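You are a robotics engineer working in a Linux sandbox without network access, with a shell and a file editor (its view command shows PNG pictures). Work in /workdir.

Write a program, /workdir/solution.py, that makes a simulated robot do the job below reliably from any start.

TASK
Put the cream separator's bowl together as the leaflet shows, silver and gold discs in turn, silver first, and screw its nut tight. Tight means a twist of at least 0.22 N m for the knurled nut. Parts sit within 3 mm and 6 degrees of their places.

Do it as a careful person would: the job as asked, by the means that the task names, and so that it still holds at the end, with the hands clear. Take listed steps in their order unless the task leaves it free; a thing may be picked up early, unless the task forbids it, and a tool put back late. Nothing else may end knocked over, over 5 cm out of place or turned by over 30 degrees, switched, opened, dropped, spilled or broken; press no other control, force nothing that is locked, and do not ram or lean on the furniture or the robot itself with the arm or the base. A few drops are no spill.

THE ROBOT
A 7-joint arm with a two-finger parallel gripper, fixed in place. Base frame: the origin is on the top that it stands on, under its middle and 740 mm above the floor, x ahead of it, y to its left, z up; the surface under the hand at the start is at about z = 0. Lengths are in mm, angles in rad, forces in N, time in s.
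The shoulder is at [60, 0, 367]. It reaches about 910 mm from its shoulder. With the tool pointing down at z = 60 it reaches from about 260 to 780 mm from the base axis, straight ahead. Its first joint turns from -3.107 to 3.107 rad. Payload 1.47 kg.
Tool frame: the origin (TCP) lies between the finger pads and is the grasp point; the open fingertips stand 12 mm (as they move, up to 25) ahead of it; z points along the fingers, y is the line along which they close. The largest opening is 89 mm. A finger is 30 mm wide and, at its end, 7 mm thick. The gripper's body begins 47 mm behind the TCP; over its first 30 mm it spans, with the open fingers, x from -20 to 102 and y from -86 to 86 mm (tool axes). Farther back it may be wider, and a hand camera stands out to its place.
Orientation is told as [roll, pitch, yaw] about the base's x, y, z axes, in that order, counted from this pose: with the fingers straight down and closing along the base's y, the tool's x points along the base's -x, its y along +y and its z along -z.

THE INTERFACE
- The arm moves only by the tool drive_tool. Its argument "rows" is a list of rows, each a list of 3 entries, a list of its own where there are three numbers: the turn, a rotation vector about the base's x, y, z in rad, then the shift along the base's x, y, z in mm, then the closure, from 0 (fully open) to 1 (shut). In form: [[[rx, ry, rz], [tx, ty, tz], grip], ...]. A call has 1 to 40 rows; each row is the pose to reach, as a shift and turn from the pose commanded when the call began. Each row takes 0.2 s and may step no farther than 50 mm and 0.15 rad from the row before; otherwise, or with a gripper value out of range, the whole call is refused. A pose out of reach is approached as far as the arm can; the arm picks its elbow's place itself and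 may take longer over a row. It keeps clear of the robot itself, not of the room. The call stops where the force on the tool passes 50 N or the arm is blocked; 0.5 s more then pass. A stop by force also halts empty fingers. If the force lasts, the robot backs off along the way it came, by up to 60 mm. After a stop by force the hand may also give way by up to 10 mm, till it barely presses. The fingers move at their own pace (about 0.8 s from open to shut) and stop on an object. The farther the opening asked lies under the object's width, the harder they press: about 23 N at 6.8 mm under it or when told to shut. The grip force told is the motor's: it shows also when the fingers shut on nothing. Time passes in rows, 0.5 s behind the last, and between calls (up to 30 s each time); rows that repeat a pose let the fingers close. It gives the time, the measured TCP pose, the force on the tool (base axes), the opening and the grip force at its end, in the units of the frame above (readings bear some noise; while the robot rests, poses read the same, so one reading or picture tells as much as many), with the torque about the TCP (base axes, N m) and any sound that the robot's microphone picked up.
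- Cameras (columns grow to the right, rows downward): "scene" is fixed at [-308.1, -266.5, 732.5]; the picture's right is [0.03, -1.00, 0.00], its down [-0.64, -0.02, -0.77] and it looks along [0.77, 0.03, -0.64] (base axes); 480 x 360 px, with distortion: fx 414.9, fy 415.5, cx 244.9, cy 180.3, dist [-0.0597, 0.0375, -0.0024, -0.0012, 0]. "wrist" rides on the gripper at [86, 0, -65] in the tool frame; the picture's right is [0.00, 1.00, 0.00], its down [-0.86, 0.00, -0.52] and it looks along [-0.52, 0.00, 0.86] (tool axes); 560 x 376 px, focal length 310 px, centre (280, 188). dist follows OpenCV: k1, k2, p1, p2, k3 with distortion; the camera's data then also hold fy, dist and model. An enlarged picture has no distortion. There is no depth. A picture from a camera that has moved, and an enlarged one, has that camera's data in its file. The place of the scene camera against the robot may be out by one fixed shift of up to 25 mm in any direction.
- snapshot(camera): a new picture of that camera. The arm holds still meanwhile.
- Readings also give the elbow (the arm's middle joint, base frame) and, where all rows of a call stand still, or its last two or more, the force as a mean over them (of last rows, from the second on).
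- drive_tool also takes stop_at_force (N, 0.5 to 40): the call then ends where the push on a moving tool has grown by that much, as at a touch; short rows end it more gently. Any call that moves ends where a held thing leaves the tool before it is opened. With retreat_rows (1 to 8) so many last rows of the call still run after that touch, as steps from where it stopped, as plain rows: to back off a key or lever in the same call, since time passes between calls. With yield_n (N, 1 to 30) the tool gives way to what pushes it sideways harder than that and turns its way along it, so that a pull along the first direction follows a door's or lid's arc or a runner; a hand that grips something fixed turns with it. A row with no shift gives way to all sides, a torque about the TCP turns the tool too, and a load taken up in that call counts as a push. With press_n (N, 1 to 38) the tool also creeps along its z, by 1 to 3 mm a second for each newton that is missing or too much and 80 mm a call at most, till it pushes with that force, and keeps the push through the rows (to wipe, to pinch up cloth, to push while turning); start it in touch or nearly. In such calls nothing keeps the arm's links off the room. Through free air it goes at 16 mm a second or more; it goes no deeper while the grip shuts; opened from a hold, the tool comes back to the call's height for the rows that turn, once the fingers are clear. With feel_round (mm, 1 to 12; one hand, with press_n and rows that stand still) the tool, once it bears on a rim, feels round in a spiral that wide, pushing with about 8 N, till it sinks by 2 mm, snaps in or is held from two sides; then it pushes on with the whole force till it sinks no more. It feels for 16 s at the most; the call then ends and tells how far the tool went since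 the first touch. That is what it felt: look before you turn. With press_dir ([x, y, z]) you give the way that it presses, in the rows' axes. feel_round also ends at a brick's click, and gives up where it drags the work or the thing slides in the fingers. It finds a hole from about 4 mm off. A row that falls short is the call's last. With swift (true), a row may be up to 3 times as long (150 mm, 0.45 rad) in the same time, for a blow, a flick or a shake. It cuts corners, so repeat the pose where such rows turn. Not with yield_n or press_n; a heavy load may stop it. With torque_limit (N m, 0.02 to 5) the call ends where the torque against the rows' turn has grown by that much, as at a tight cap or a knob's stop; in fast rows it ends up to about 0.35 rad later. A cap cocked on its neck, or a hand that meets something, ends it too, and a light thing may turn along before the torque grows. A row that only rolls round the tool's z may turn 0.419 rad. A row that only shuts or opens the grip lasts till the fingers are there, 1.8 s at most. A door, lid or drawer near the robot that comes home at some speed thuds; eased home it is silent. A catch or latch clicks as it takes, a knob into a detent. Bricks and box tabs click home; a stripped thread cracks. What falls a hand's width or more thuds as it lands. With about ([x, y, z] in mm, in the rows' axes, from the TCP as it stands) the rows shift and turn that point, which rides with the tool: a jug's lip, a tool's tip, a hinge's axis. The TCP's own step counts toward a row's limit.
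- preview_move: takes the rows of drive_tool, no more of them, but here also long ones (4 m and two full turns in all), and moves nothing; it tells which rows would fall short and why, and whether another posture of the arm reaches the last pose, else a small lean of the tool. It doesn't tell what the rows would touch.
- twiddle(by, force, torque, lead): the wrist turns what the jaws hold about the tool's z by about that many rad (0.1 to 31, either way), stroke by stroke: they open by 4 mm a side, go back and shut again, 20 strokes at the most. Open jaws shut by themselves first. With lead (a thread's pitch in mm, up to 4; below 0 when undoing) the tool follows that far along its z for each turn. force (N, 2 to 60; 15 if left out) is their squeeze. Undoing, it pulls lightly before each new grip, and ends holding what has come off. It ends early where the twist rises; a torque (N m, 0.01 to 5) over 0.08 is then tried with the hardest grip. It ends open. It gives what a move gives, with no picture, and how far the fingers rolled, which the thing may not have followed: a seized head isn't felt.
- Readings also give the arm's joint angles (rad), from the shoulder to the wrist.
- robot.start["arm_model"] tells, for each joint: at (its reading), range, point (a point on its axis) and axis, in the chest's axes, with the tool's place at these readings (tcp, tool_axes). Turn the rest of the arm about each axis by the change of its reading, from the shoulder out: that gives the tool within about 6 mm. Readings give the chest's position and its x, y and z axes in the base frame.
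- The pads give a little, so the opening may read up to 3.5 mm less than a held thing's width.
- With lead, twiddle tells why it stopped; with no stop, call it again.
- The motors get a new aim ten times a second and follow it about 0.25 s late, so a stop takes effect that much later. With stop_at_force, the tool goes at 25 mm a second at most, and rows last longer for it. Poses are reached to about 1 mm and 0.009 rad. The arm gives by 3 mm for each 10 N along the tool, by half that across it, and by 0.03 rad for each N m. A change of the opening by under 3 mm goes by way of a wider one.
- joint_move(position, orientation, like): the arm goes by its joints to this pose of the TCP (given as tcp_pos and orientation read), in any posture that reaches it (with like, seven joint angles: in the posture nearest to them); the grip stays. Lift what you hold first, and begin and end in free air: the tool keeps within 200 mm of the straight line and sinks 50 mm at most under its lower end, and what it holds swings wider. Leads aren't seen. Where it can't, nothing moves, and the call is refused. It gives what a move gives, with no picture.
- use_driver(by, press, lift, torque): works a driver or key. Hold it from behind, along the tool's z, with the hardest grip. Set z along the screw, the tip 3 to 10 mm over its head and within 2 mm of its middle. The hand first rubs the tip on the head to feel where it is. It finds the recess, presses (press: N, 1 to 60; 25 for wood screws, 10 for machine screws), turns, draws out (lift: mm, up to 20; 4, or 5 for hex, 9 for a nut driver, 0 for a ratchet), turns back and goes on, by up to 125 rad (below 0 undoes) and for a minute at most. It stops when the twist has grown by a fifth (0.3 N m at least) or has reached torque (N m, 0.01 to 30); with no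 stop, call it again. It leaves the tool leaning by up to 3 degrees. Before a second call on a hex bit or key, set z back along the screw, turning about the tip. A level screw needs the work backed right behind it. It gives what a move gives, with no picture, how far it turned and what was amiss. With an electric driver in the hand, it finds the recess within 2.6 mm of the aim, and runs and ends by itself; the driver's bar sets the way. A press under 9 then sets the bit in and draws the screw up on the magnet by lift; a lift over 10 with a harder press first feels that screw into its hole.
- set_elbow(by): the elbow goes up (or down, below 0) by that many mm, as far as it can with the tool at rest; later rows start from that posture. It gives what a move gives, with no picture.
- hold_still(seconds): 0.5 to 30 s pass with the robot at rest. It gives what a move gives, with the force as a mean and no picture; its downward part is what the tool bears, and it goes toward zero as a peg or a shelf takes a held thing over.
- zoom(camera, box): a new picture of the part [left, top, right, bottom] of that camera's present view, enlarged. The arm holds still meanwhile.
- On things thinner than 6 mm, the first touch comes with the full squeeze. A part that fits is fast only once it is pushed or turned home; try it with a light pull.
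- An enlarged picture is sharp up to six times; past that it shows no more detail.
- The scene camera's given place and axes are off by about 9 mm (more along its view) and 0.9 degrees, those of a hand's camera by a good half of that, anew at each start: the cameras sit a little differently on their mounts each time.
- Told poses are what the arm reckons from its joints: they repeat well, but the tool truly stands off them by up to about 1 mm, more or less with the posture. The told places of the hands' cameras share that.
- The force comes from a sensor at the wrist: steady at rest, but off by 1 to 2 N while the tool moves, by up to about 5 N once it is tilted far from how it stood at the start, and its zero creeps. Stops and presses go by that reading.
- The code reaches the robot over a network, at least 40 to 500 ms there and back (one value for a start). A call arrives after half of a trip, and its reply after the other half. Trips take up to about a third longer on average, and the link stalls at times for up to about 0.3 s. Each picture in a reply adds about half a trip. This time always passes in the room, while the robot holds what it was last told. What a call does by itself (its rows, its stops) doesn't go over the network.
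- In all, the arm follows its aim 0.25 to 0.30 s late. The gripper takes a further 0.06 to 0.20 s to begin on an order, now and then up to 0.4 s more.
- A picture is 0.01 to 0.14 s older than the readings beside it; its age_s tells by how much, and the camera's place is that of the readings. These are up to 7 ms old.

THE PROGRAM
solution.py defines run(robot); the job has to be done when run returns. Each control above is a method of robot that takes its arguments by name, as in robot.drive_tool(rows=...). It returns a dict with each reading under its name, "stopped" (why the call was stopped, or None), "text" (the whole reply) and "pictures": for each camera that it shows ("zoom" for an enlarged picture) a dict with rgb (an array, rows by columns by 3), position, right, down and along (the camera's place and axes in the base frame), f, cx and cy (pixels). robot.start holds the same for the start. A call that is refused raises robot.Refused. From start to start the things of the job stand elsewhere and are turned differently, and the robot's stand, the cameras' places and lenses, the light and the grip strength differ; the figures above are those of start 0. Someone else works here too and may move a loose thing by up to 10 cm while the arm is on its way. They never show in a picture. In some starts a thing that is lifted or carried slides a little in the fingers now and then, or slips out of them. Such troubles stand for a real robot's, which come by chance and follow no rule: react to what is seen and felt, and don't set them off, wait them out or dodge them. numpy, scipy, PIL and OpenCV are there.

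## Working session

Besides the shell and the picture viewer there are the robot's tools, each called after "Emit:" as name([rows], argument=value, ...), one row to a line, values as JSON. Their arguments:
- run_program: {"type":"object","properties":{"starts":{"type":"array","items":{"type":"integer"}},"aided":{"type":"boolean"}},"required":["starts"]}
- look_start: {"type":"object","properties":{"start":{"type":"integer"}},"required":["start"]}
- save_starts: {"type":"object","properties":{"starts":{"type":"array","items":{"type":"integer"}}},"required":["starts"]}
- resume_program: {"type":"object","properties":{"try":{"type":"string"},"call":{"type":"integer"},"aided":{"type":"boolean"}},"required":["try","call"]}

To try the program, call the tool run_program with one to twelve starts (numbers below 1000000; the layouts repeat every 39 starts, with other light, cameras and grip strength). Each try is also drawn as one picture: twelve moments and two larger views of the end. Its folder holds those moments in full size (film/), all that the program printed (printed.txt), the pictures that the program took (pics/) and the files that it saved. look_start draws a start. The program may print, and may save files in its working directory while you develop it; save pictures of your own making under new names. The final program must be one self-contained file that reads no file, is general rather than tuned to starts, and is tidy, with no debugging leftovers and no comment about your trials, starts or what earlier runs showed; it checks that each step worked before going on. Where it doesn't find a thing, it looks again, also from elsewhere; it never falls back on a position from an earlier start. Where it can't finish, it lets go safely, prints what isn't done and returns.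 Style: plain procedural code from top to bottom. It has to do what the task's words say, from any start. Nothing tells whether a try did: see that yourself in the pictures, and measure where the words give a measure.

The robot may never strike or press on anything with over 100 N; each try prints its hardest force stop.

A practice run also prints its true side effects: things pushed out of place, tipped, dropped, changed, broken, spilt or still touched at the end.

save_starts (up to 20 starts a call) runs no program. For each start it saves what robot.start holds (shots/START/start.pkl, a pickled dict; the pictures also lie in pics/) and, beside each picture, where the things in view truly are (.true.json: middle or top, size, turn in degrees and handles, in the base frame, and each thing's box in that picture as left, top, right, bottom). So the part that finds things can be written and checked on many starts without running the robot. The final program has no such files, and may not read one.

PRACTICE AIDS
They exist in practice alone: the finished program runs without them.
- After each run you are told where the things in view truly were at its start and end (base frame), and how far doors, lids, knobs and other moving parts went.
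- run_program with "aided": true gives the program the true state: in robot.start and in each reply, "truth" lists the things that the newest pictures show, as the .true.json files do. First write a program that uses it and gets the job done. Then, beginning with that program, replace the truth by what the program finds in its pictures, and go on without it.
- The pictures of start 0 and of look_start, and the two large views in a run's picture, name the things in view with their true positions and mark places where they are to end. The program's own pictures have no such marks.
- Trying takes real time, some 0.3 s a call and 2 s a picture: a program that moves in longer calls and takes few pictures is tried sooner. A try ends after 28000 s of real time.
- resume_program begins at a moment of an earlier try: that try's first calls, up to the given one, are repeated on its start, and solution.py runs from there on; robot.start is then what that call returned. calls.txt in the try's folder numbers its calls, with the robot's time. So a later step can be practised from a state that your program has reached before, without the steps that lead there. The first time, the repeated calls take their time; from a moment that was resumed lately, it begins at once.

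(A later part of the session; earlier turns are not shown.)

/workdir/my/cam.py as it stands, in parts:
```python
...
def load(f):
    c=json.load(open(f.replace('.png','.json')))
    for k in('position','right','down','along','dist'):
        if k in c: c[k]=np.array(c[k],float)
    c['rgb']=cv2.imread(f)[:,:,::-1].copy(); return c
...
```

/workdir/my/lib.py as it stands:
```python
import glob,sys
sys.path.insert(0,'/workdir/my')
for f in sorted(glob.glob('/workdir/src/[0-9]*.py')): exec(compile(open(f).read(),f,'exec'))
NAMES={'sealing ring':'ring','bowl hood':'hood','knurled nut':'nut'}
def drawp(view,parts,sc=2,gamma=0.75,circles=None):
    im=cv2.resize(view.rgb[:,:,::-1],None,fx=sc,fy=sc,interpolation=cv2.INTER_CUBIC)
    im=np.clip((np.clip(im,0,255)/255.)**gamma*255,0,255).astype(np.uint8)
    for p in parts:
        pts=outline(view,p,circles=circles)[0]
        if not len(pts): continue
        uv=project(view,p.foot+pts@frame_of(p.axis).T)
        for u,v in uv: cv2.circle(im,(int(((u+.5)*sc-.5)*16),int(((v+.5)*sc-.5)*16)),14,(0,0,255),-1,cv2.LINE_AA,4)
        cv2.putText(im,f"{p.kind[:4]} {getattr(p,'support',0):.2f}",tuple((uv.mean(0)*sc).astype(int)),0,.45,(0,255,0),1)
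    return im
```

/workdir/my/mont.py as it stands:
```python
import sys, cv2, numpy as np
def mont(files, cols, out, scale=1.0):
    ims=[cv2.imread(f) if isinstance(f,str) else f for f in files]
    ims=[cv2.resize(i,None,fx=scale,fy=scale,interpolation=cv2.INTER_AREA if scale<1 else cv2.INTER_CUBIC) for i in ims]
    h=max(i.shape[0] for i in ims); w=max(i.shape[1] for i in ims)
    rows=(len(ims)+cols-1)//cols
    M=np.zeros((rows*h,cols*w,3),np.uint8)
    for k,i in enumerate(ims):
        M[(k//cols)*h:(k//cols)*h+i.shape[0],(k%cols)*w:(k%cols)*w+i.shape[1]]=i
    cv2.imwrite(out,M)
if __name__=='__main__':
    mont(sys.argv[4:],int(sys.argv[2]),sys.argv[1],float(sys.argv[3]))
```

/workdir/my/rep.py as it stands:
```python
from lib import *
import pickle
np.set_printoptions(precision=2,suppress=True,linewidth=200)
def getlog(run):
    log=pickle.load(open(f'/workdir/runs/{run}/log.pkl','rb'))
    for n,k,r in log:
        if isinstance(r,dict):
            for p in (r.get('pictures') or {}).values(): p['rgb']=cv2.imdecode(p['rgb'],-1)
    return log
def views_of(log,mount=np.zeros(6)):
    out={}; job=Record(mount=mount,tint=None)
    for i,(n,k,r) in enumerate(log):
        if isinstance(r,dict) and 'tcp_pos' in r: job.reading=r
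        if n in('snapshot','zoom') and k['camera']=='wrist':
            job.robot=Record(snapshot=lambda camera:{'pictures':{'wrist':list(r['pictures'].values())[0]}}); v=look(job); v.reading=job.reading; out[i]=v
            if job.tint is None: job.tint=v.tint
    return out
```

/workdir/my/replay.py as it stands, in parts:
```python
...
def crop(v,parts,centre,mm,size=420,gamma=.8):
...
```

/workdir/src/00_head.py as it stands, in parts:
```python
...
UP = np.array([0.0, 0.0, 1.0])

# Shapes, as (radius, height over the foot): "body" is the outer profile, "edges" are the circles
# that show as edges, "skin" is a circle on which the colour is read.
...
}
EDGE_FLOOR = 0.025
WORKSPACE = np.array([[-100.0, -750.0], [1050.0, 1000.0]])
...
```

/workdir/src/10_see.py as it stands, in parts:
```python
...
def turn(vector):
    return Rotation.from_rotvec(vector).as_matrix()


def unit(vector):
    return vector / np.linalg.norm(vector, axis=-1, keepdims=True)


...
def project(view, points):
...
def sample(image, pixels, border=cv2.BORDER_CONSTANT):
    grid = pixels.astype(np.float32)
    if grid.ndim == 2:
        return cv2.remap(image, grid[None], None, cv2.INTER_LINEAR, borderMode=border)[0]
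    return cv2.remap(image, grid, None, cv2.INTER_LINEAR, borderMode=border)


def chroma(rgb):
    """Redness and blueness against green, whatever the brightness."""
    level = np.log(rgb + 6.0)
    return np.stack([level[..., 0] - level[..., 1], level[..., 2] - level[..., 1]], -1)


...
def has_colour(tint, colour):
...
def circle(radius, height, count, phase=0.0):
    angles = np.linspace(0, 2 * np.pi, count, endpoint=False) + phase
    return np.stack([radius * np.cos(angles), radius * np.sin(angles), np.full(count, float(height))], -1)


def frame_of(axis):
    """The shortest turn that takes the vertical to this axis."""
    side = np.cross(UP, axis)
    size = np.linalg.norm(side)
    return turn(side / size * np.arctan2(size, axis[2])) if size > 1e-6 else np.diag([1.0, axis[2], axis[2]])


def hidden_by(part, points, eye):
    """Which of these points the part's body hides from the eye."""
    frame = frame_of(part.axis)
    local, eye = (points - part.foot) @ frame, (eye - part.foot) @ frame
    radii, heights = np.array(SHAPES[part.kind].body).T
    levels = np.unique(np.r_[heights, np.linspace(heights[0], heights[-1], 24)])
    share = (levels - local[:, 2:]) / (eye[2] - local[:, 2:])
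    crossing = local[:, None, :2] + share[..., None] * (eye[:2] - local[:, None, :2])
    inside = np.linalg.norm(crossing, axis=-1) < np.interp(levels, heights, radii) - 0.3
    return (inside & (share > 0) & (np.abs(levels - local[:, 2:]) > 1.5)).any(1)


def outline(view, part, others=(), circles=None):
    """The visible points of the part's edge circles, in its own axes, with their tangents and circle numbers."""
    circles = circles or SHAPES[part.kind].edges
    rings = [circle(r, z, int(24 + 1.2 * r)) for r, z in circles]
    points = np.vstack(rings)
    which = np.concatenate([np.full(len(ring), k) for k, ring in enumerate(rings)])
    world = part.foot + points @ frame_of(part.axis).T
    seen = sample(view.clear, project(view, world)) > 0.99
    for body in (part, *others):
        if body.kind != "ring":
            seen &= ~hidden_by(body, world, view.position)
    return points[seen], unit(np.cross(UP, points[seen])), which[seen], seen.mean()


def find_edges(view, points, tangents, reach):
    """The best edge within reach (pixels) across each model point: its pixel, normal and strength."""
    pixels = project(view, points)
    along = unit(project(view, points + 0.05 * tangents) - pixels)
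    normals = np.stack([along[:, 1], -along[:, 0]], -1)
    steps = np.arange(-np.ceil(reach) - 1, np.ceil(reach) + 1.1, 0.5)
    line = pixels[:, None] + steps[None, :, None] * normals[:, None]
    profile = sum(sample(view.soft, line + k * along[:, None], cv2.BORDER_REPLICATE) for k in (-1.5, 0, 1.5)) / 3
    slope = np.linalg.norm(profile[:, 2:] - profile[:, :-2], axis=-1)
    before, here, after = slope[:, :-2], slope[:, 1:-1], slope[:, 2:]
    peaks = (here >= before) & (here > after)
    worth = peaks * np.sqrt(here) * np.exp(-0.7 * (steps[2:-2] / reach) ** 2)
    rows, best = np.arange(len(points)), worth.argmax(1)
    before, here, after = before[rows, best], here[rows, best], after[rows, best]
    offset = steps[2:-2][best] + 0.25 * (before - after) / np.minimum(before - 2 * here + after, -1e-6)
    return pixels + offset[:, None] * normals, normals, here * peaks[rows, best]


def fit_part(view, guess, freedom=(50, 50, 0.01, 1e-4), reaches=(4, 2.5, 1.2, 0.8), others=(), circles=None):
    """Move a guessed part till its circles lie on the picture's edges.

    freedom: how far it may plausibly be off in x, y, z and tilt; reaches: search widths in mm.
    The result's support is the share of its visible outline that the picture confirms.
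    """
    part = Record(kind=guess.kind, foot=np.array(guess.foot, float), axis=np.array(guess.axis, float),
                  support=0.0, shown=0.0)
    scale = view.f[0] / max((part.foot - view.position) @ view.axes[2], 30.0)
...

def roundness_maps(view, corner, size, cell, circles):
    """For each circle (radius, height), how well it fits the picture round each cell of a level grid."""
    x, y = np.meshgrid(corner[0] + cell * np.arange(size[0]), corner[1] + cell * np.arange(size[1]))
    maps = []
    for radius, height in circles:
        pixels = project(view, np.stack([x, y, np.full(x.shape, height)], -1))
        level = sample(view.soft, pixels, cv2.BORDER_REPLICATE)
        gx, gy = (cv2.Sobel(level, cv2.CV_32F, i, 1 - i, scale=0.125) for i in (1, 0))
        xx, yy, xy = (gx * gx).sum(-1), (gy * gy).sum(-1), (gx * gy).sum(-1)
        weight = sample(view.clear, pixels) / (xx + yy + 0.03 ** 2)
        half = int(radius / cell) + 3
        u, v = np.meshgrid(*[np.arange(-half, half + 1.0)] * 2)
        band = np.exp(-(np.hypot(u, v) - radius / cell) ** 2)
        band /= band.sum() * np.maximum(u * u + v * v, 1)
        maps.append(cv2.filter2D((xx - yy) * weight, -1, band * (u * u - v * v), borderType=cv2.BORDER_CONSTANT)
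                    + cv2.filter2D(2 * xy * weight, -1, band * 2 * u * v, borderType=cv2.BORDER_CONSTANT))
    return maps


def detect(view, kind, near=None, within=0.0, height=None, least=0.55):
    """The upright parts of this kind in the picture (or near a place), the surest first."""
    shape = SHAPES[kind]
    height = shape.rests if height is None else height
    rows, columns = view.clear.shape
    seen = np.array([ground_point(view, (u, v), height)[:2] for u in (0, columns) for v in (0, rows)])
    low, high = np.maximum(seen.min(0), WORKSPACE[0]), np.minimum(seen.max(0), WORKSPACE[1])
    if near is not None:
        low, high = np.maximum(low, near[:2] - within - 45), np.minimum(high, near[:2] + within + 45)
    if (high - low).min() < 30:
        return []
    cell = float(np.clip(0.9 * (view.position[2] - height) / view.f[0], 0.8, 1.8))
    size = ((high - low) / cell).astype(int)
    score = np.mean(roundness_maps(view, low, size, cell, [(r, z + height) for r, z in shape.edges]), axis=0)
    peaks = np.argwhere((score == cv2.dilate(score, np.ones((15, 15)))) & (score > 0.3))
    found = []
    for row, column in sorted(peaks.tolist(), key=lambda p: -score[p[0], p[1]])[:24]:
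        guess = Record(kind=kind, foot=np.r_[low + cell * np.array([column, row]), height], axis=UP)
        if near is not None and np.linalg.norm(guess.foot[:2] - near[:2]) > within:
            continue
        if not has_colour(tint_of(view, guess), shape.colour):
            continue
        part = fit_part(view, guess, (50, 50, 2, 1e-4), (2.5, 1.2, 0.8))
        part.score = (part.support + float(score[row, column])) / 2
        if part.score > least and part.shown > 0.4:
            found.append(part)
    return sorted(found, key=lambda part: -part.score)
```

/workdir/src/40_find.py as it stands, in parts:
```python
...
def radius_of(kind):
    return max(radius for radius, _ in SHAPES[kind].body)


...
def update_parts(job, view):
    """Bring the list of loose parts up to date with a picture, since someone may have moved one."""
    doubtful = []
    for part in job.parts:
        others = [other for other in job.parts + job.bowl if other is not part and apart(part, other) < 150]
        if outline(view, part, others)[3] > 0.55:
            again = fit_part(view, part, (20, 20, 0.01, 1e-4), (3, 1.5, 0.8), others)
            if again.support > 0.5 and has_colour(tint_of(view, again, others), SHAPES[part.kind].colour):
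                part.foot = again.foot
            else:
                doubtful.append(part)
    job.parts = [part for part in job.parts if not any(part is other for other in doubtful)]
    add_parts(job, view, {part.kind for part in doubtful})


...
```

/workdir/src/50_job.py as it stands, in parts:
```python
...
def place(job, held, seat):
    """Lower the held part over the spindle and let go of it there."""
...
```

Emit:
run_program(starts=[0,3], aided=true)

```text
start 0: the program ran to its end; ended at 364 s after 198 calls; force stops 0; side effects: none; picture: runs/012_start0/film.png
truly, at the start (base frame, mm): silver disc middle [251.0, -134.0, 32.0], turned -52.0 degrees; gold disc middle [156.0, -150.0, 32.0], turned -52.0 degrees; silver disc middle [211.0, -221.0, 32.0], turned -52.0 degrees; gold disc middle [290.0, -46.0, 32.0], turned -52.0 degrees; silver disc middle [400.0, -189.0, 32.0], turned -52.0 degrees; gold disc middle [196.0, -62.0, 32.0], turned -52.0 degrees; silver disc middle [266.0, -292.0, 32.0], turned -52.0 degrees; gold disc middle [306.0, -205.0, 32.0], turned -52.0 degrees; silver disc middle [361.0, -276.0, 32.0], turned -52.0 degrees; gold disc middle [345.0, -117.0, 32.0], turned -52.0 degrees; sealing ring middle [594.0, -109.0, 14.0], turned -45.0 degrees; distributor middle [772.0, -220.0, 31.0], turned 140.0 degrees; necked disc middle [669.0, -338.0, 17.0], turned -52.0 degrees; bowl hood middle [592.0, -258.0, 41.0], turned 51.0 degrees; knurled nut middle [366.0, 9.0, 7.0], turned 141.0 degrees; drying board middle [278.0, -169.0, 22.0], turned -52.0 degrees
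truly, at the end (base frame, mm): silver disc middle [251.0, -134.0, 32.0], turned -52.0 degrees; gold disc middle [156.0, -150.0, 32.0], turned -52.0 degrees; silver disc middle [211.0, -221.0, 32.0], turned -52.0 degrees; gold disc middle [290.0, -46.0, 32.0], turned -52.0 degrees; silver disc middle [413.0, -194.0, 34.0], turned -71.0 degrees; gold disc middle [196.0, -62.0, 32.0], turned -52.0 degrees; silver disc middle [266.0, -292.0, 32.0], turned -52.0 degrees; gold disc middle [360.0, -274.0, 35.0], turned -43.0 degrees; silver disc middle [337.0, -159.0, 32.0], turned -77.0 degrees; gold disc middle [400.0, -72.0, 8.0], turned -164.0 degrees; sealing ring middle [560.0, -168.0, 31.0], turned 130.0 degrees; distributor middle [726.0, -167.0, 17.0], turned -118.0 degrees; necked disc middle [564.0, -271.0, 17.0], turned 18.0 degrees; bowl hood middle [631.0, -152.0, 36.0], turned -123.0 degrees; knurled nut middle [417.0, -119.0, 16.0], turned 123.0 degrees; drying board middle [278.0, -169.0, 22.0], turned -52.0 degrees
[192]    {'name': 'knurled nut', 'centre': [417.0, -119.0, 16.0], 'size': [34.0, 32.0, 14.0], 'yaw': 123.0, 'tilt': 90, 'foot_top_z': [0.0, 32.0]}

start 3: the program ran to its end; ended at 361 s after 199 calls; force stops 0; side effects: none; picture: runs/012_start3/film.png
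truly, at the start (base frame, mm): silver disc middle [211.0, 666.0, 32.0], turned -111.0 degrees; gold disc middle [148.0, 739.0, 32.0], turned -111.0 degrees; silver disc middle [115.0, 655.0, 32.0], turned -111.0 degrees; gold disc middle [306.0, 677.0, 32.0], turned -111.0 degrees; silver disc middle [241.0, 509.0, 32.0], turned -111.0 degrees; gold disc middle [243.0, 750.0, 32.0], turned -111.0 degrees; silver disc middle [82.0, 571.0, 32.0], turned -111.0 degrees; gold disc middle [178.0, 582.0, 32.0], turned -111.0 degrees; silver disc middle [145.0, 498.0, 32.0], turned -111.0 degrees; gold disc middle [273.0, 593.0, 32.0], turned -111.0 degrees; sealing ring middle [433.0, 370.0, 14.0], turned -92.0 degrees; distributor middle [433.0, 199.0, 31.0], turned 50.0 degrees; necked disc middle [232.0, 175.0, 17.0], turned 87.0 degrees; bowl hood middle [309.0, 349.0, 41.0], turned -50.0 degrees; knurled nut middle [437.0, 275.0, 7.0], turned -2.0 degrees; ring rest middle [433.0, 370.0, 6.0], turned -92.0 degrees
truly, at the end (base frame, mm): silver disc middle [211.0, 666.0, 32.0], turned -111.0 degrees; gold disc middle [148.0, 739.0, 32.0], turned -111.0 degrees; silver disc middle [115.0, 655.0, 32.0], turned -111.0 degrees; gold disc middle [306.0, 677.0, 32.0], turned -111.0 degrees; silver disc middle [247.0, 510.0, 35.0], turned -128.0 degrees; gold disc middle [243.0, 750.0, 32.0], turned -111.0 degrees; silver disc middle [150.0, 384.0, 22.0], turned -104.0 degrees; gold disc middle [150.0, 486.0, 34.0], turned -111.0 degrees; silver disc middle [145.0, 499.0, 32.0], turned -112.0 degrees; gold disc middle [185.0, 432.0, 14.0], turned 75.0 degrees; sealing ring middle [332.0, 538.0, 2.0], turned -43.0 degrees; distributor middle [436.0, 211.0, 31.0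], turned 48.0 degrees; necked disc middle [214.0, 195.0, 17.0], turned 92.0 degrees; bowl hood middle [477.0, 379.0, 42.0], turned -76.0 degrees; knurled nut middle [414.0, 277.0, 7.0], turned -11.0 degrees; ring rest middle [432.0, 369.0, 6.0], turned -90.0 degrees
[193]    {'name': 'knurled nut', 'centre': [414.0, 277.0, 7.0], 'size': [34.0, 32.0, 14.0], 'yaw': -11.0, 'tilt': 0, 'foot_top_z': [0.0, 14.0]}
```

```bash
cd /workdir; cat runs/012_start0/out.txt runs/012_start3/out.txt | grep -v -E "pick|short" | cut -c1-200; cat > my/cases.py <<'E'
from rep import *
def getcases(run):
    cases=pickle.load(open(f'/workdir/runs/{run}/cases.pkl','rb'))
    for c in cases:
        c['run']=run
        for v in [c['wide']]+c.get('views',[]):
            v.rgb=cv2.imdecode(v.rgb,-1).astype(np.float32); v.clear=cv2.imdecode(v.clear,-1).astype(np.float32)
            v.soft=cv2.GaussianBlur(np.log(v.rgb+25),(0,0),.9)
    return cases
E
cd my; cat > t.py <<'E'
from cases import *
from replay import crop
from mont import mont
ims=[]
for run in ('012_start0','012_start3'):
    for c in getcases(run):
        if c.get('views'):
            ims.append(crop(c['views'][0],[],np.array(c['true']['centre']),140,300,.7))
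mont(ims,6,'/tmp/a.png')
E
python3 t.py
```

```text
[22] dropped ring [ 513. -284.  142.] None
[26]    {'name': 'sealing ring', 'centre': [551.0, -236.0, 32.0], 'size': [77.0, 77.0, 4.0], 'yaw': -23.0, 'tilt': 55, 'foot_top_z': [-5.0, 69.0]}
[43] dropped distributor [ 568. -251.  142.] None
[46]    {'name': 'distributor', 'centre': [726.0, -167.0, 17.0], 'size': [52.0, 52.0, 62.0], 'yaw': -118.0, 'tilt': 103, 'foot_top_z': [-23.0, 57.0]}
[63] dropped silver disc [ 511. -260.  142.] None
[67]    {'name': 'silver disc', 'centre': [342.0, -161.0, 34.0], 'size': [60.0, 60.0, 16.0], 'yaw': -85.0, 'tilt': 30, 'foot_top_z': [8.0, 59.0]}
[84] dropped gold disc [ 404. -313.  142.] None
[88]    {'name': 'gold disc', 'centre': [360.0, -274.0, 35.0], 'size': [60.0, 60.0, 16.0], 'yaw': -44.0, 'tilt': 32, 'foot_top_z': [6.0, 64.0]}
[105] dropped silver disc [ 494. -249.  141.] None
[109]    {'name': 'silver disc', 'centre': [413.0, -194.0, 34.0], 'size': [60.0, 60.0, 16.0], 'yaw': -71.0, 'tilt': 31, 'foot_top_z': [5.0, 63.0]}
[126] dropped gold disc [ 414. -183.  142.] None
[130]    {'name': 'gold disc', 'centre': [400.0, -72.0, 8.0], 'size': [60.0, 60.0, 16.0], 'yaw': -164.0, 'tilt': 180, 'foot_top_z': [0.0, 17.0]}
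[147] dropped necked disc [ 500. -255.  142.] None
[151]    {'name': 'necked disc', 'centre': [564.0, -297.0, 36.0], 'size': [60.0, 60.0, 34.0], 'yaw': -28.0, 'tilt': 77, 'foot_top_z': [-5.0, 77.0]}
[168] dropped hood [ 530. -263.  142.] None
[171]    {'name': 'bowl hood', 'centre': [631.0, -152.0, 36.0], 'size': [74.0, 72.0, 81.0], 'yaw': -123.0, 'tilt': 90, 'foot_top_z': [-13.0, 86.0]}
[188] dropped nut [ 419. -205.  142.] None
[192]    {'name': 'knurled nut', 'centre': [417.0, -119.0, 16.0], 'size': [34.0, 32.0, 14.0], 'yaw': 123.0, 'tilt': 90, 'foot_top_z': [0.0, 32.0]}
[20] dropped ring [219. 366. 142.] None
[24]    {'name': 'sealing ring', 'centre': [332.0, 538.0, 2.0], 'size': [77.0, 77.0, 4.0], 'yaw': -43.0, 'tilt': 0, 'foot_top_z': [0.0, 4.0]}
[41] dropped distributor [336. 258. 142.] None
[44]    {'name': 'distributor', 'centre': [436.0, 211.0, 31.0], 'size': [52.0, 52.0, 62.0], 'yaw': 48.0, 'tilt': 0, 'foot_top_z': [0.0, 62.0]}
[61] dropped silver disc [208. 431. 142.] None
[65]    {'name': 'silver disc', 'centre': [247.0, 510.0, 35.0], 'size': [60.0, 60.0, 16.0], 'yaw': -128.0, 'tilt': 33, 'foot_top_z': [5.0, 65.0]}
[82] dropped gold disc [165. 383. 142.] None
[86]    {'name': 'gold disc', 'centre': [150.0, 487.0, 34.0], 'size': [60.0, 60.0, 16.0], 'yaw': -111.0, 'tilt': 31, 'foot_top_z': [5.0, 63.0]}
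[95] moved silver disc [145. 497.  24.]
[106] dropped silver disc [167. 316. 142.] None
[110]    {'name': 'silver disc', 'centre': [164.0, 392.0, 22.0], 'size': [60.0, 60.0, 16.0], 'yaw': -108.0, 'tilt': 31, 'foot_top_z': [-4.0, 49.0]}
[127] dropped gold disc [166. 344. 142.] None
[131]    {'name': 'gold disc', 'centre': [185.0, 432.0, 14.0], 'size': [60.0, 60.0, 16.0], 'yaw': 75.0, 'tilt': 156, 'foot_top_z': [-9.0, 36.0]}
[148] dropped necked disc [260. 291. 142.] None
[152]    {'name': 'necked disc', 'centre': [214.0, 195.0, 17.0], 'size': [60.0, 60.0, 34.0], 'yaw': 92.0, 'tilt': 0, 'foot_top_z': [0.0, 34.0]}
[169] dropped hood [198. 389. 142.] None
[172]    {'name': 'bowl hood', 'centre': [477.0, 379.0, 42.0], 'size': [74.0, 72.0, 81.0], 'yaw': -76.0, 'tilt': 131, 'foot_top_z': [-17.0, 101.0]}
[189] dropped nut [357. 306. 142.] None
[193]    {'name': 'knurled nut', 'centre': [414.0, 277.0, 7.0], 'size': [34.0, 32.0, 14.0], 'yaw': -11.0, 'tilt': 0, 'foot_top_z': [0.0, 14.0]}
```

View /tmp/a.png

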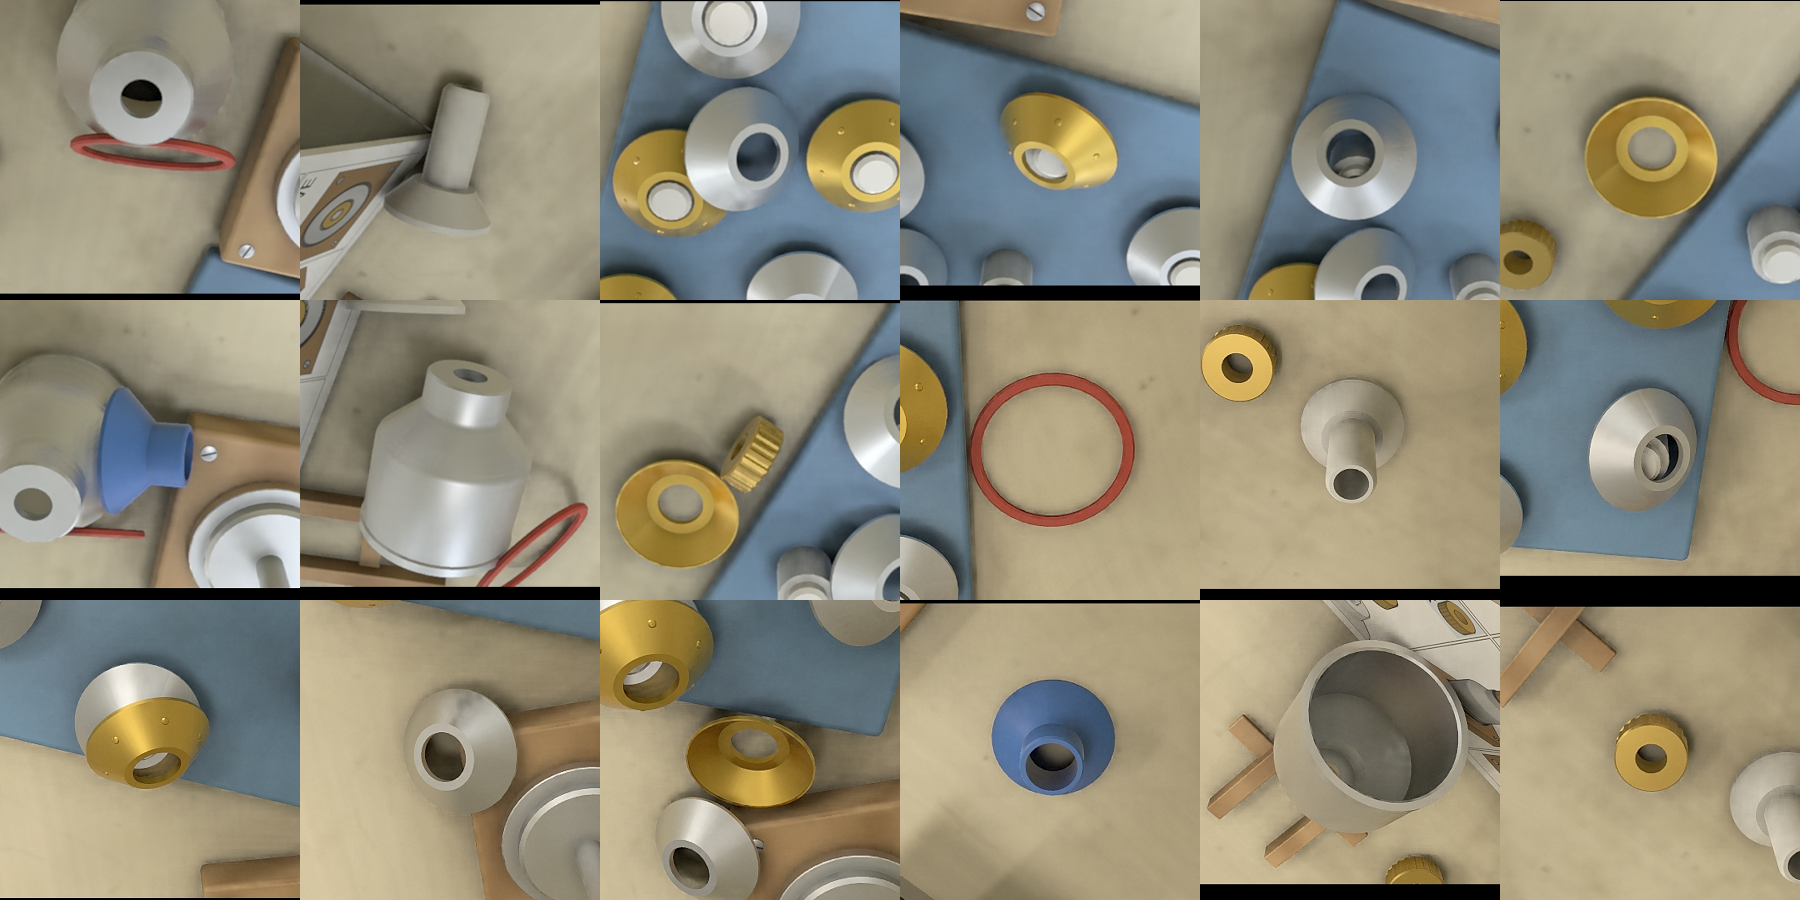

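```bash
cd /workdir; cp -r src src_v1; python3 - <<'E'
import re
p='src/00_head.py'; s=open(p).read()
a=s.index('# Shapes, as'); b=s.index('EDGE_FLOOR')
s=s[:a]+'''# Shapes, as (radius, height over the foot): "body" is the outer profile, "edges" and "under" are the circles
# that show as edges from above and from below, "creases" show from aside, and on "skin" the colour is read.
DISC = dict(body=[(30, 0), (30, 2), (15.3, 16.4), (11.4, 16.5)], edges=[(30, 1.6), (15.3, 16.4), (11.4, 16.4)],
            under=[(30, 0.4), (17, 14.4), (11.4, 15)], creases=[], skin=(23, 8.9), rests=24.2)
SHAPES = {
    "base": Record(body=[(39.5, 26), (39.5, 33), (32.4, 33.1), (32.4, 39), (31, 41), (7, 41.1), (7, 123), (5.4, 125)],
                   edges=[(39.3, 32.8), (5.6, 125)], skin=(47, 25), rests=0, colour="wood"),
    "ring": Record(body=[(38.5, 0), (38.5, 0.1)], edges=[(38.5, 2.4), (33.7, 2.4)], under=[(38.5, 1.6), (33.7, 1.6)],
                   creases=[], skin=(36.1, 4.2), rests=12, colour="red"),
    "distributor": Record(body=[(26, 0), (26, 3), (13.5, 16), (10.8, 16.1), (10.8, 59), (9.2, 62), (7.5, 62.1)],
                          edges=[(26, 2.5), (10.8, 59), (7.5, 62)], under=[(26, 0.5), (10.8, 59)],
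                          creases=[(13.5, 16)], skin=(20, 9.3), rests=0, colour="grey"),
    "silver disc": Record(colour="grey", **DISC),
    "gold disc": Record(colour="gold", **DISC),
    "necked disc": Record(body=[(30, 0), (30, 2), (14.5, 17), (14.5, 33), (13.5, 34), (11.5, 34.1)],
                          edges=[(30, 1.6), (14.3, 33.2), (11.5, 34)], under=[(30, 0.4), (14.3, 33.2), (11.5, 17)],
                          creases=[(14.5, 17)], skin=(23, 8.9), rests=0, colour="blue"),
    "hood": Record(body=[(36.6, 0), (36, 44), (18.6, 63), (18.6, 80), (17.6, 81), (7.6, 81.1)],
                   edges=[(36.6, 1), (18.3, 80.5), (7.6, 81)], under=[(36.6, 0.3), (33, 0), (18.3, 80.5)],
                   creases=[(36, 43), (18.6, 63)], skin=(13, 81), rests=0, colour="grey"),
    "nut": Record(body=[(6.8, -0.1), (16.8, 0), (16.8, 13), (16, 14), (6.8, 14.1)], edges=[(16.3, 13.7), (6.8, 14)],
                  under=[(16.3, 0), (6.8, 0)], creases=[], skin=(11.5, 14), rests=0, colour="gold"),
}
'''+s[b:]
open(p,'w').write(s)

p='src/10_see.py'; s=open(p).read()
a=s.index('def hidden_by'); b=s.index('def find_edges')
s=s[:a]+'''def hidden_by(part, points, eye):
    """Which of these points the part's wall hides from the eye."""
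    frame = frame_of(part.axis)
    local = (points - part.foot) @ frame
    rays = unit((eye - part.foot) @ frame - local)
    body = np.array(SHAPES[part.kind].body) - [0.3, 0]
    (radii, lows), (widenings, rises) = body[:-1].T, np.diff(body, axis=0).T
    wall, slope = radii + (local[:, 2:] - lows) * widenings / rises, rays[:, 2:] * widenings / rises
    a, b, c = ((u[:, :2] * v[:, :2]).sum(1, keepdims=True) - less
               for u, v, less in ((rays, rays, slope ** 2), (local, rays, wall * slope), (local, local, wall ** 2)))
    meets = b * b > a * c
    distances = (np.multiply.outer([1, -1], np.sqrt(meets * (b * b - a * c))) - b) / (a + 1e-12)
    heights = local[:, 2:] + distances * rays[:, 2:] - lows
    return (meets & (distances > 0.8) & (heights >= 0) & (heights <= rises)).any((0, 2))


def circle_lines(circles):
    rings = [circle(radius, height, int(24 + 1.2 * radius)) for radius, height in circles]
    return [(ring, unit(np.cross(UP, ring))) for ring in rings]


def flank_lines(kind, eye):
    """The straight lines along which the part's wall turns away from an eye that is given in its axes."""
    body, lines = np.array(SHAPES[kind].body), []
    for (radius, low), (widening, rise) in zip(body, np.diff(body, axis=0)):
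        cosine = (radius + widening / rise * (eye[2] - low)) / (np.hypot(*eye[:2]) + 1e-6)
        if rise > 5 and abs(cosine) < 1:
            for angle in np.arctan2(eye[1], eye[0]) + np.arccos(cosine) * np.array([1, -1]):
                outward = np.array([np.cos(angle), np.sin(angle), 0])
                along, shares = widening * outward + rise * UP, np.linspace(0.1, 0.9, int(rise / 2.5) + 2)
                lines.append((radius * outward + low * UP + np.outer(shares, along), np.outer(shares > 0, unit(along))))
    return lines


def outline(view, part, others=(), circles=None):
    """The visible points of the part's edges with their tangents and line numbers, and the share that is visible.

    The edges are these circles, else those of an upright part, or all that a tumbled one shows.
    """
    shape, frame = SHAPES[part.kind], frame_of(part.axis)
    eye = (view.position - part.foot) @ frame
    if circles is None and getattr(part, "tumbled", False):
        lines = circle_lines((shape.edges if eye[2] > 0 else shape.under) + shape.creases) + flank_lines(part.kind, eye)
    else:
        lines = circle_lines(circles or shape.edges)
    points, tangents = (np.vstack(column) @ frame.T for column in zip(*lines))
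    points += part.foot
    which = np.concatenate([np.full(len(line), k) for k, (line, _) in enumerate(lines)])
    seen = sample(view.clear, project(view, points)) > 0.99
    for body in (part, *others):
        seen &= ~hidden_by(body, points, view.position)
    return points[seen], tangents[seen], which[seen], seen.mean()


'''+s[b:]
a=s.index('def fit_part'); b=s.index('def roundness_maps')
s=s[:a]+'''def fit_part(views, guess, freedom=(50, 50, 0.01, 1e-4), reaches=(4, 2.5, 1.2, 0.8), others=(), circles=None):
    """Move a guessed part till its edges lie on those of the pictures.

    freedom: how far it may plausibly be off in x, y, z and tilt; reaches: search widths in mm.
    The result's support is the share of its visible outline that the pictures confirm.
    """
    part = Record(**{**vars(guess), "support": 0.0, "shown": 0.0})
    spread, change = np.array([*freedom, freedom[3]], float), np.zeros(5)

    def frame(change):
        return frame_of(guess.axis) @ turn([change[3], change[4], 0])

    def misses(change):
        foot, axes = guess.foot + change[:3], frame(change)
        return np.concatenate([((project(view, foot + points @ axes.T) - pixels) * normals).sum(1)
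                               for view, points, pixels, normals in matches])

    for reach in reaches:
        matches, facts, shown = [], [], []
        for number, view in enumerate(views):
            points, tangents, which, share = outline(view, part, others, circles)
            shown.append(share)
            if len(points) >= 12:
                scale = view.f[0] / max((part.foot - view.position) @ view.axes[2], 30.0)
                pixels, normals, strength = find_edges(view, points, tangents, max(reach * scale, 1.5))
                matches.append((view, (points - part.foot) @ frame(change), pixels, normals))
                facts.append([strength > EDGE_FLOOR, which + 100 * number, np.full(len(which), scale)])
        part.shown = np.mean(shown)
        if not matches:
            return part
        firm, which, scale = np.hstack(facts)
        tolerance = np.maximum(0.25 * reach * scale, 0.4)
        for _ in range(4):
            miss = misses(change)
            slopes = np.stack([(misses(change + 1e-3 * e) - miss) * 1e3 for e in np.eye(5)], -1)
            weights = firm / (1 + (miss / tolerance) ** 2) / tolerance ** 2 / 4
            change -= np.linalg.solve((slopes.T * weights) @ slopes + np.diag(spread ** -2),
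                                      (slopes.T * weights) @ miss + change / spread ** 2)
        part.foot, part.axis = guess.foot + change[:3], frame(change) @ UP
    good = firm * (np.abs(misses(change)) < np.maximum(0.55 * reaches[-1] * scale, 0.9))
    part.support = float(np.mean([good[which == k].mean() for k in set(which) if (which == k).sum() > 5] or [0]))
    part.confirmed = good.sum() / len(views)
    return part


def tint_of(view, part, others=()):
    """The part's colour against the bench's."""
    points = outline(view, part, others, [SHAPES[part.kind].skin])[0]
    if len(points) < 4:
        return np.full(2, np.nan)
    return np.median(chroma(sample(view.rgb, project(view, points))), axis=0) - view.tint


'''+s[b:]
s=s.replace('fit_part(view, guess, (50, 50, 2','fit_part([view], guess, (50, 50, 2')
open(p,'w').write(s)
for p in ('src/40_find.py','src/50_job.py'):
    s=open(p).read(); s=s.replace('fit_part(view,','fit_part([view],'); open(p,'w').write(s)
E
cat > src/15_tumbled.py <<'E'


# ---------------------------------------------------------------- finding a part that has tumbled

def height_of(kind):
    return max(SHAPES[kind].body[-1][1], 4.0)


def middle_of(part):
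    return part.foot + height_of(part.kind) / 2 * part.axis


def surface_of(part):
    """Points round the corners of the part's profile."""
    return part.foot + np.vstack([circle(*corner, 24) for corner in SHAPES[part.kind].body]) @ frame_of(part.axis).T


def coloured(view, colour):
    """Where the picture has this colour."""
    return has_colour(chroma(cv2.GaussianBlur(view.rgb, (0, 0), 1)) - view.tint, colour) & (view.clear > 0)


def covered(view, blocks):
    """Where the picture shows any of these convex sets of points."""
    mask = np.zeros(view.clear.shape, np.uint8)
    for block in blocks:
        block = block[(block - view.position) @ view.axes[2] > 20]
        if len(block):
            cv2.fillConvexPoly(mask, cv2.convexHull(project(view, block).round().astype(np.int32)), 1)
    return mask > 0


def edge_field(view, colour, place, cell, half):
    """The directions of the edges near this colour, as doubled angles, on a coarse square round a place."""
    step = cell * view.f[0] / ((place - view.position) @ view.axes[2])
    level = cv2.GaussianBlur(view.soft, (0, 0), 0.3 * step)
    gx, gy = (cv2.Sobel(level, cv2.CV_32F, i, 1 - i, scale=0.125 * step) for i in (1, 0))
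    xx, yy, xy = (gx * gx).sum(-1), (gy * gy).sum(-1), (gx * gy).sum(-1)
    near = cv2.GaussianBlur(coloured(view, colour).astype(np.float32), (0, 0), 2 * step)
    field = np.dstack([xx - yy, 2 * xy]) * (np.clip(0.3 + 4 * near, 0, 1) * view.clear / (xx + yy + 0.05 ** 2))[..., None]
    corner = project(view, place) - half * step
    grid = corner + step * np.dstack(np.meshgrid(*[np.arange(2 * half + 1)] * 2))
    return sample(cv2.GaussianBlur(field, (0, 0), 0.9 * step), grid), corner, step


def pose_guesses(views, kind, place, known):
    """The likeliest poses of a part near a place, whichever way it lies."""
    cell, size = 1.5, int(np.hypot(radius_of(kind), height_of(kind) / 2) / 1.2) + 2
    fields = [edge_field(view, SHAPES[kind].colour, place, cell, size + 36) for view in views]
    steps = np.arange(-36, 36.1, 2)
    middles = np.stack(np.meshgrid(place[0] + steps, place[1] + steps, place[2] + steps[4:]), -1).reshape(-1, 3)
    for other in known:
        middles = middles[np.linalg.norm(middles - middle_of(other), axis=1) > 3]
    middles = middles[:len(middles) // 64 * 64].reshape(-1, 64, 3)
    lookups = [(project(view, middles) - corner) / step - size for view, (_, corner, step) in zip(views, fields)]
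    ups = 1 - np.arange(0.5, 400) / 200
    rounds = np.arange(400) * np.pi * (3 - 5 ** 0.5)
    guesses = []
    for axis in np.c_[np.sqrt(1 - ups ** 2)[:, None] * np.c_[np.cos(rounds), np.sin(rounds)], ups]:
        part = Record(kind=kind, foot=place - height_of(kind) / 2 * axis, axis=axis, tumbled=True)
        score = -1.0 * (middles[..., 2] < place[2] - surface_of(part)[:, 2].min() - 4)
        for view, (field, _, step), lookup in zip(views, fields, lookups):
            points, tangents, _, _ = outline(view, part)
            along = project(view, points + tangents) - project(view, points)
            columns, rows = np.clip(((project(view, points) - project(view, place)) / step).round() + size, 0, 2 * size).T
            template = np.zeros((2 * size + 1, 2 * size + 1, 2), np.float32)
            angles = 2 * np.arctan2(along[:, 0], -along[:, 1])
            template[rows.astype(int), columns.astype(int)] = np.c_[np.cos(angles), np.sin(angles)]
            fit = cv2.matchTemplate(field, template, cv2.TM_CCORR) / (template.any(-1).sum() + 30)
            score += sample(fit, lookup) / len(views)
        part.foot, part.score = part.foot + middles.reshape(-1, 3)[score.argmax()] - place, score.max()
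        guesses.append(part)
    distinct = []
    for part in sorted(guesses, key=lambda part: -part.score):
        if all(part.axis @ other.axis < 0.96 or np.linalg.norm(part.foot - other.foot) > 12 for other in distinct):
            distinct.append(part)
    return distinct[:12]
E
cd my; cat > t.py <<'E'
from cases import *
from replay import crop
from mont import mont
import time
def crop2(v,parts,centre,mm,size=300,gamma=.7):
    c=project(v,centre); sc=size/(mm*v.f[0]/((centre-v.position)@v.axes[2])); h=size/2/sc
    A=np.float32([[sc,0,-(c[0]-h)*sc],[0,sc,-(c[1]-h)*sc]])
    im=cv2.warpAffine(v.rgb[:,:,::-1]*(.7+.3*v.clear[...,None]),A,(size,size),flags=cv2.INTER_CUBIC)
    im=((im.clip(0,255)/255)**gamma*255).astype(np.uint8)
    for p in parts:
        pts=outline(v,p)[0]
        if len(pts):
          for u in project(v,pts): cv2.circle(im,tuple((A@np.r_[u,1]*16).round().astype(int)),14,(255,0,255),-1,cv2.LINE_AA,4)
    return im
if __name__=='__main__':
  ims=[]
  for run in sys.argv[1:]:
    for c in getcases(run):
        if not c.get('views'): continue
        t=time.time(); vs=c['views']; kind=c['kind']
        gs=pose_guesses(vs,kind,c['aim']+[0,0,8],[p for p in c['parts'] if p.kind==kind]); t1=time.time()
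        fs=[fit_part(vs,g,(20,20,20,.5),(5,3,2,1.5)) for g in gs]
        T=c['true']
        def err(p): return np.linalg.norm(middle_of(p)-T['centre']), np.degrees(np.arccos(p.axis[2]))-T['tilt']
        order_=np.argsort([-f.support for f in fs]); b=fs[order_[0]]
        other=[f for f in fs if f.axis@b.axis<.98 or np.linalg.norm(f.foot-b.foot)>4]
        print(f"{kind:12s} tilt {T['tilt']:3d} err {err(b)[0]:5.1f} {err(b)[1]:6.1f} sup {b.support:.2f} n {b.confirmed:.0f} first-hit {[i for i,f in enumerate(fs) if err(f)[0]<4 and abs(err(f)[1])<6]} next {max([f.support for f in other]+[0]):.2f} t {t1-t:.1f} {time.time()-t1:.1f}")
        ims.append(crop2(vs[0],[b],np.array(T['centre']),130))
  mont(ims,6,'/tmp/a.png')
E
cp t.py tpose.py; python3 tpose.py 012_start0 012_start3
```

```text
ring         tilt  55 err   2.4   -0.7 sup 0.82 n 111 first-hit [1] next 0.75 t 3.2 0.3
distributor  tilt 103 err   1.6   -0.3 sup 0.75 n 108 first-hit [0, 1, 6] next 0.49 t 3.7 0.3
silver disc  tilt  30 err   1.8   -0.1 sup 0.94 n 131 first-hit [0, 9, 10] next 0.86 t 3.2 0.3
gold disc    tilt  32 err   1.8   -0.2 sup 0.95 n 135 first-hit [0, 1, 2, 3] next 0.52 t 3.2 0.2
silver disc  tilt  31 err   2.7    1.0 sup 0.91 n 127 first-hit [0, 1, 5] next 0.44 t 2.7 0.2
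gold disc    tilt 180 err   3.1   -2.4 sup 0.94 n 130 first-hit [0, 1, 2, 3, 4, 5] next 0.51 t 2.6 0.2
necked disc  tilt  77 err   2.2    0.7 sup 0.87 n 121 first-hit [0, 1] next 0.45 t 2.9 0.3
hood         tilt  90 err   2.8    2.0 sup 0.65 n 142 first-hit [0] next 0.41 t 3.8 0.3
nut          tilt  90 err   2.3   -0.4 sup 0.95 n 73 first-hit [0, 1, 8] next 0.91 t 2.3 0.2
ring         tilt   0 err   2.0  175.4 sup 0.79 n 105 first-hit [1] next 0.74 t 2.7 0.2
distributor  tilt   0 err   2.0    0.1 sup 0.84 n 152 first-hit [0, 1] next 0.47 t 3.0 0.3
silver disc  tilt  33 err   2.3    0.3 sup 0.96 n 133 first-hit [0, 1, 4, 10, 11] next 0.55 t 2.7 0.3
gold disc    tilt  31 err   2.6   -0.1 sup 0.97 n 133 first-hit [0, 1, 3, 4, 6] next 0.60 t 2.8 0.3
silver disc  tilt  31 err   2.5    0.4 sup 0.93 n 130 first-hit [0, 2, 3, 4, 5] next 0.57 t 2.9 0.3
gold disc    tilt 156 err   2.3   -2.4 sup 0.88 n 123 first-hit [0, 1, 2, 5] next 0.69 t 2.7 0.3
necked disc  tilt   0 err   1.8    0.2 sup 0.90 n 163 first-hit [0, 1, 3] next 0.57 t 3.0 0.3
hood         tilt 131 err   2.9   -1.2 sup 0.58 n 168 first-hit [0] next 0.46 t 3.9 0.4
nut          tilt   0 err   2.3  178.7 sup 0.96 n 86 first-hit [1, 3, 4, 6, 9, 11] next 0.94 t 2.2 0.2
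```

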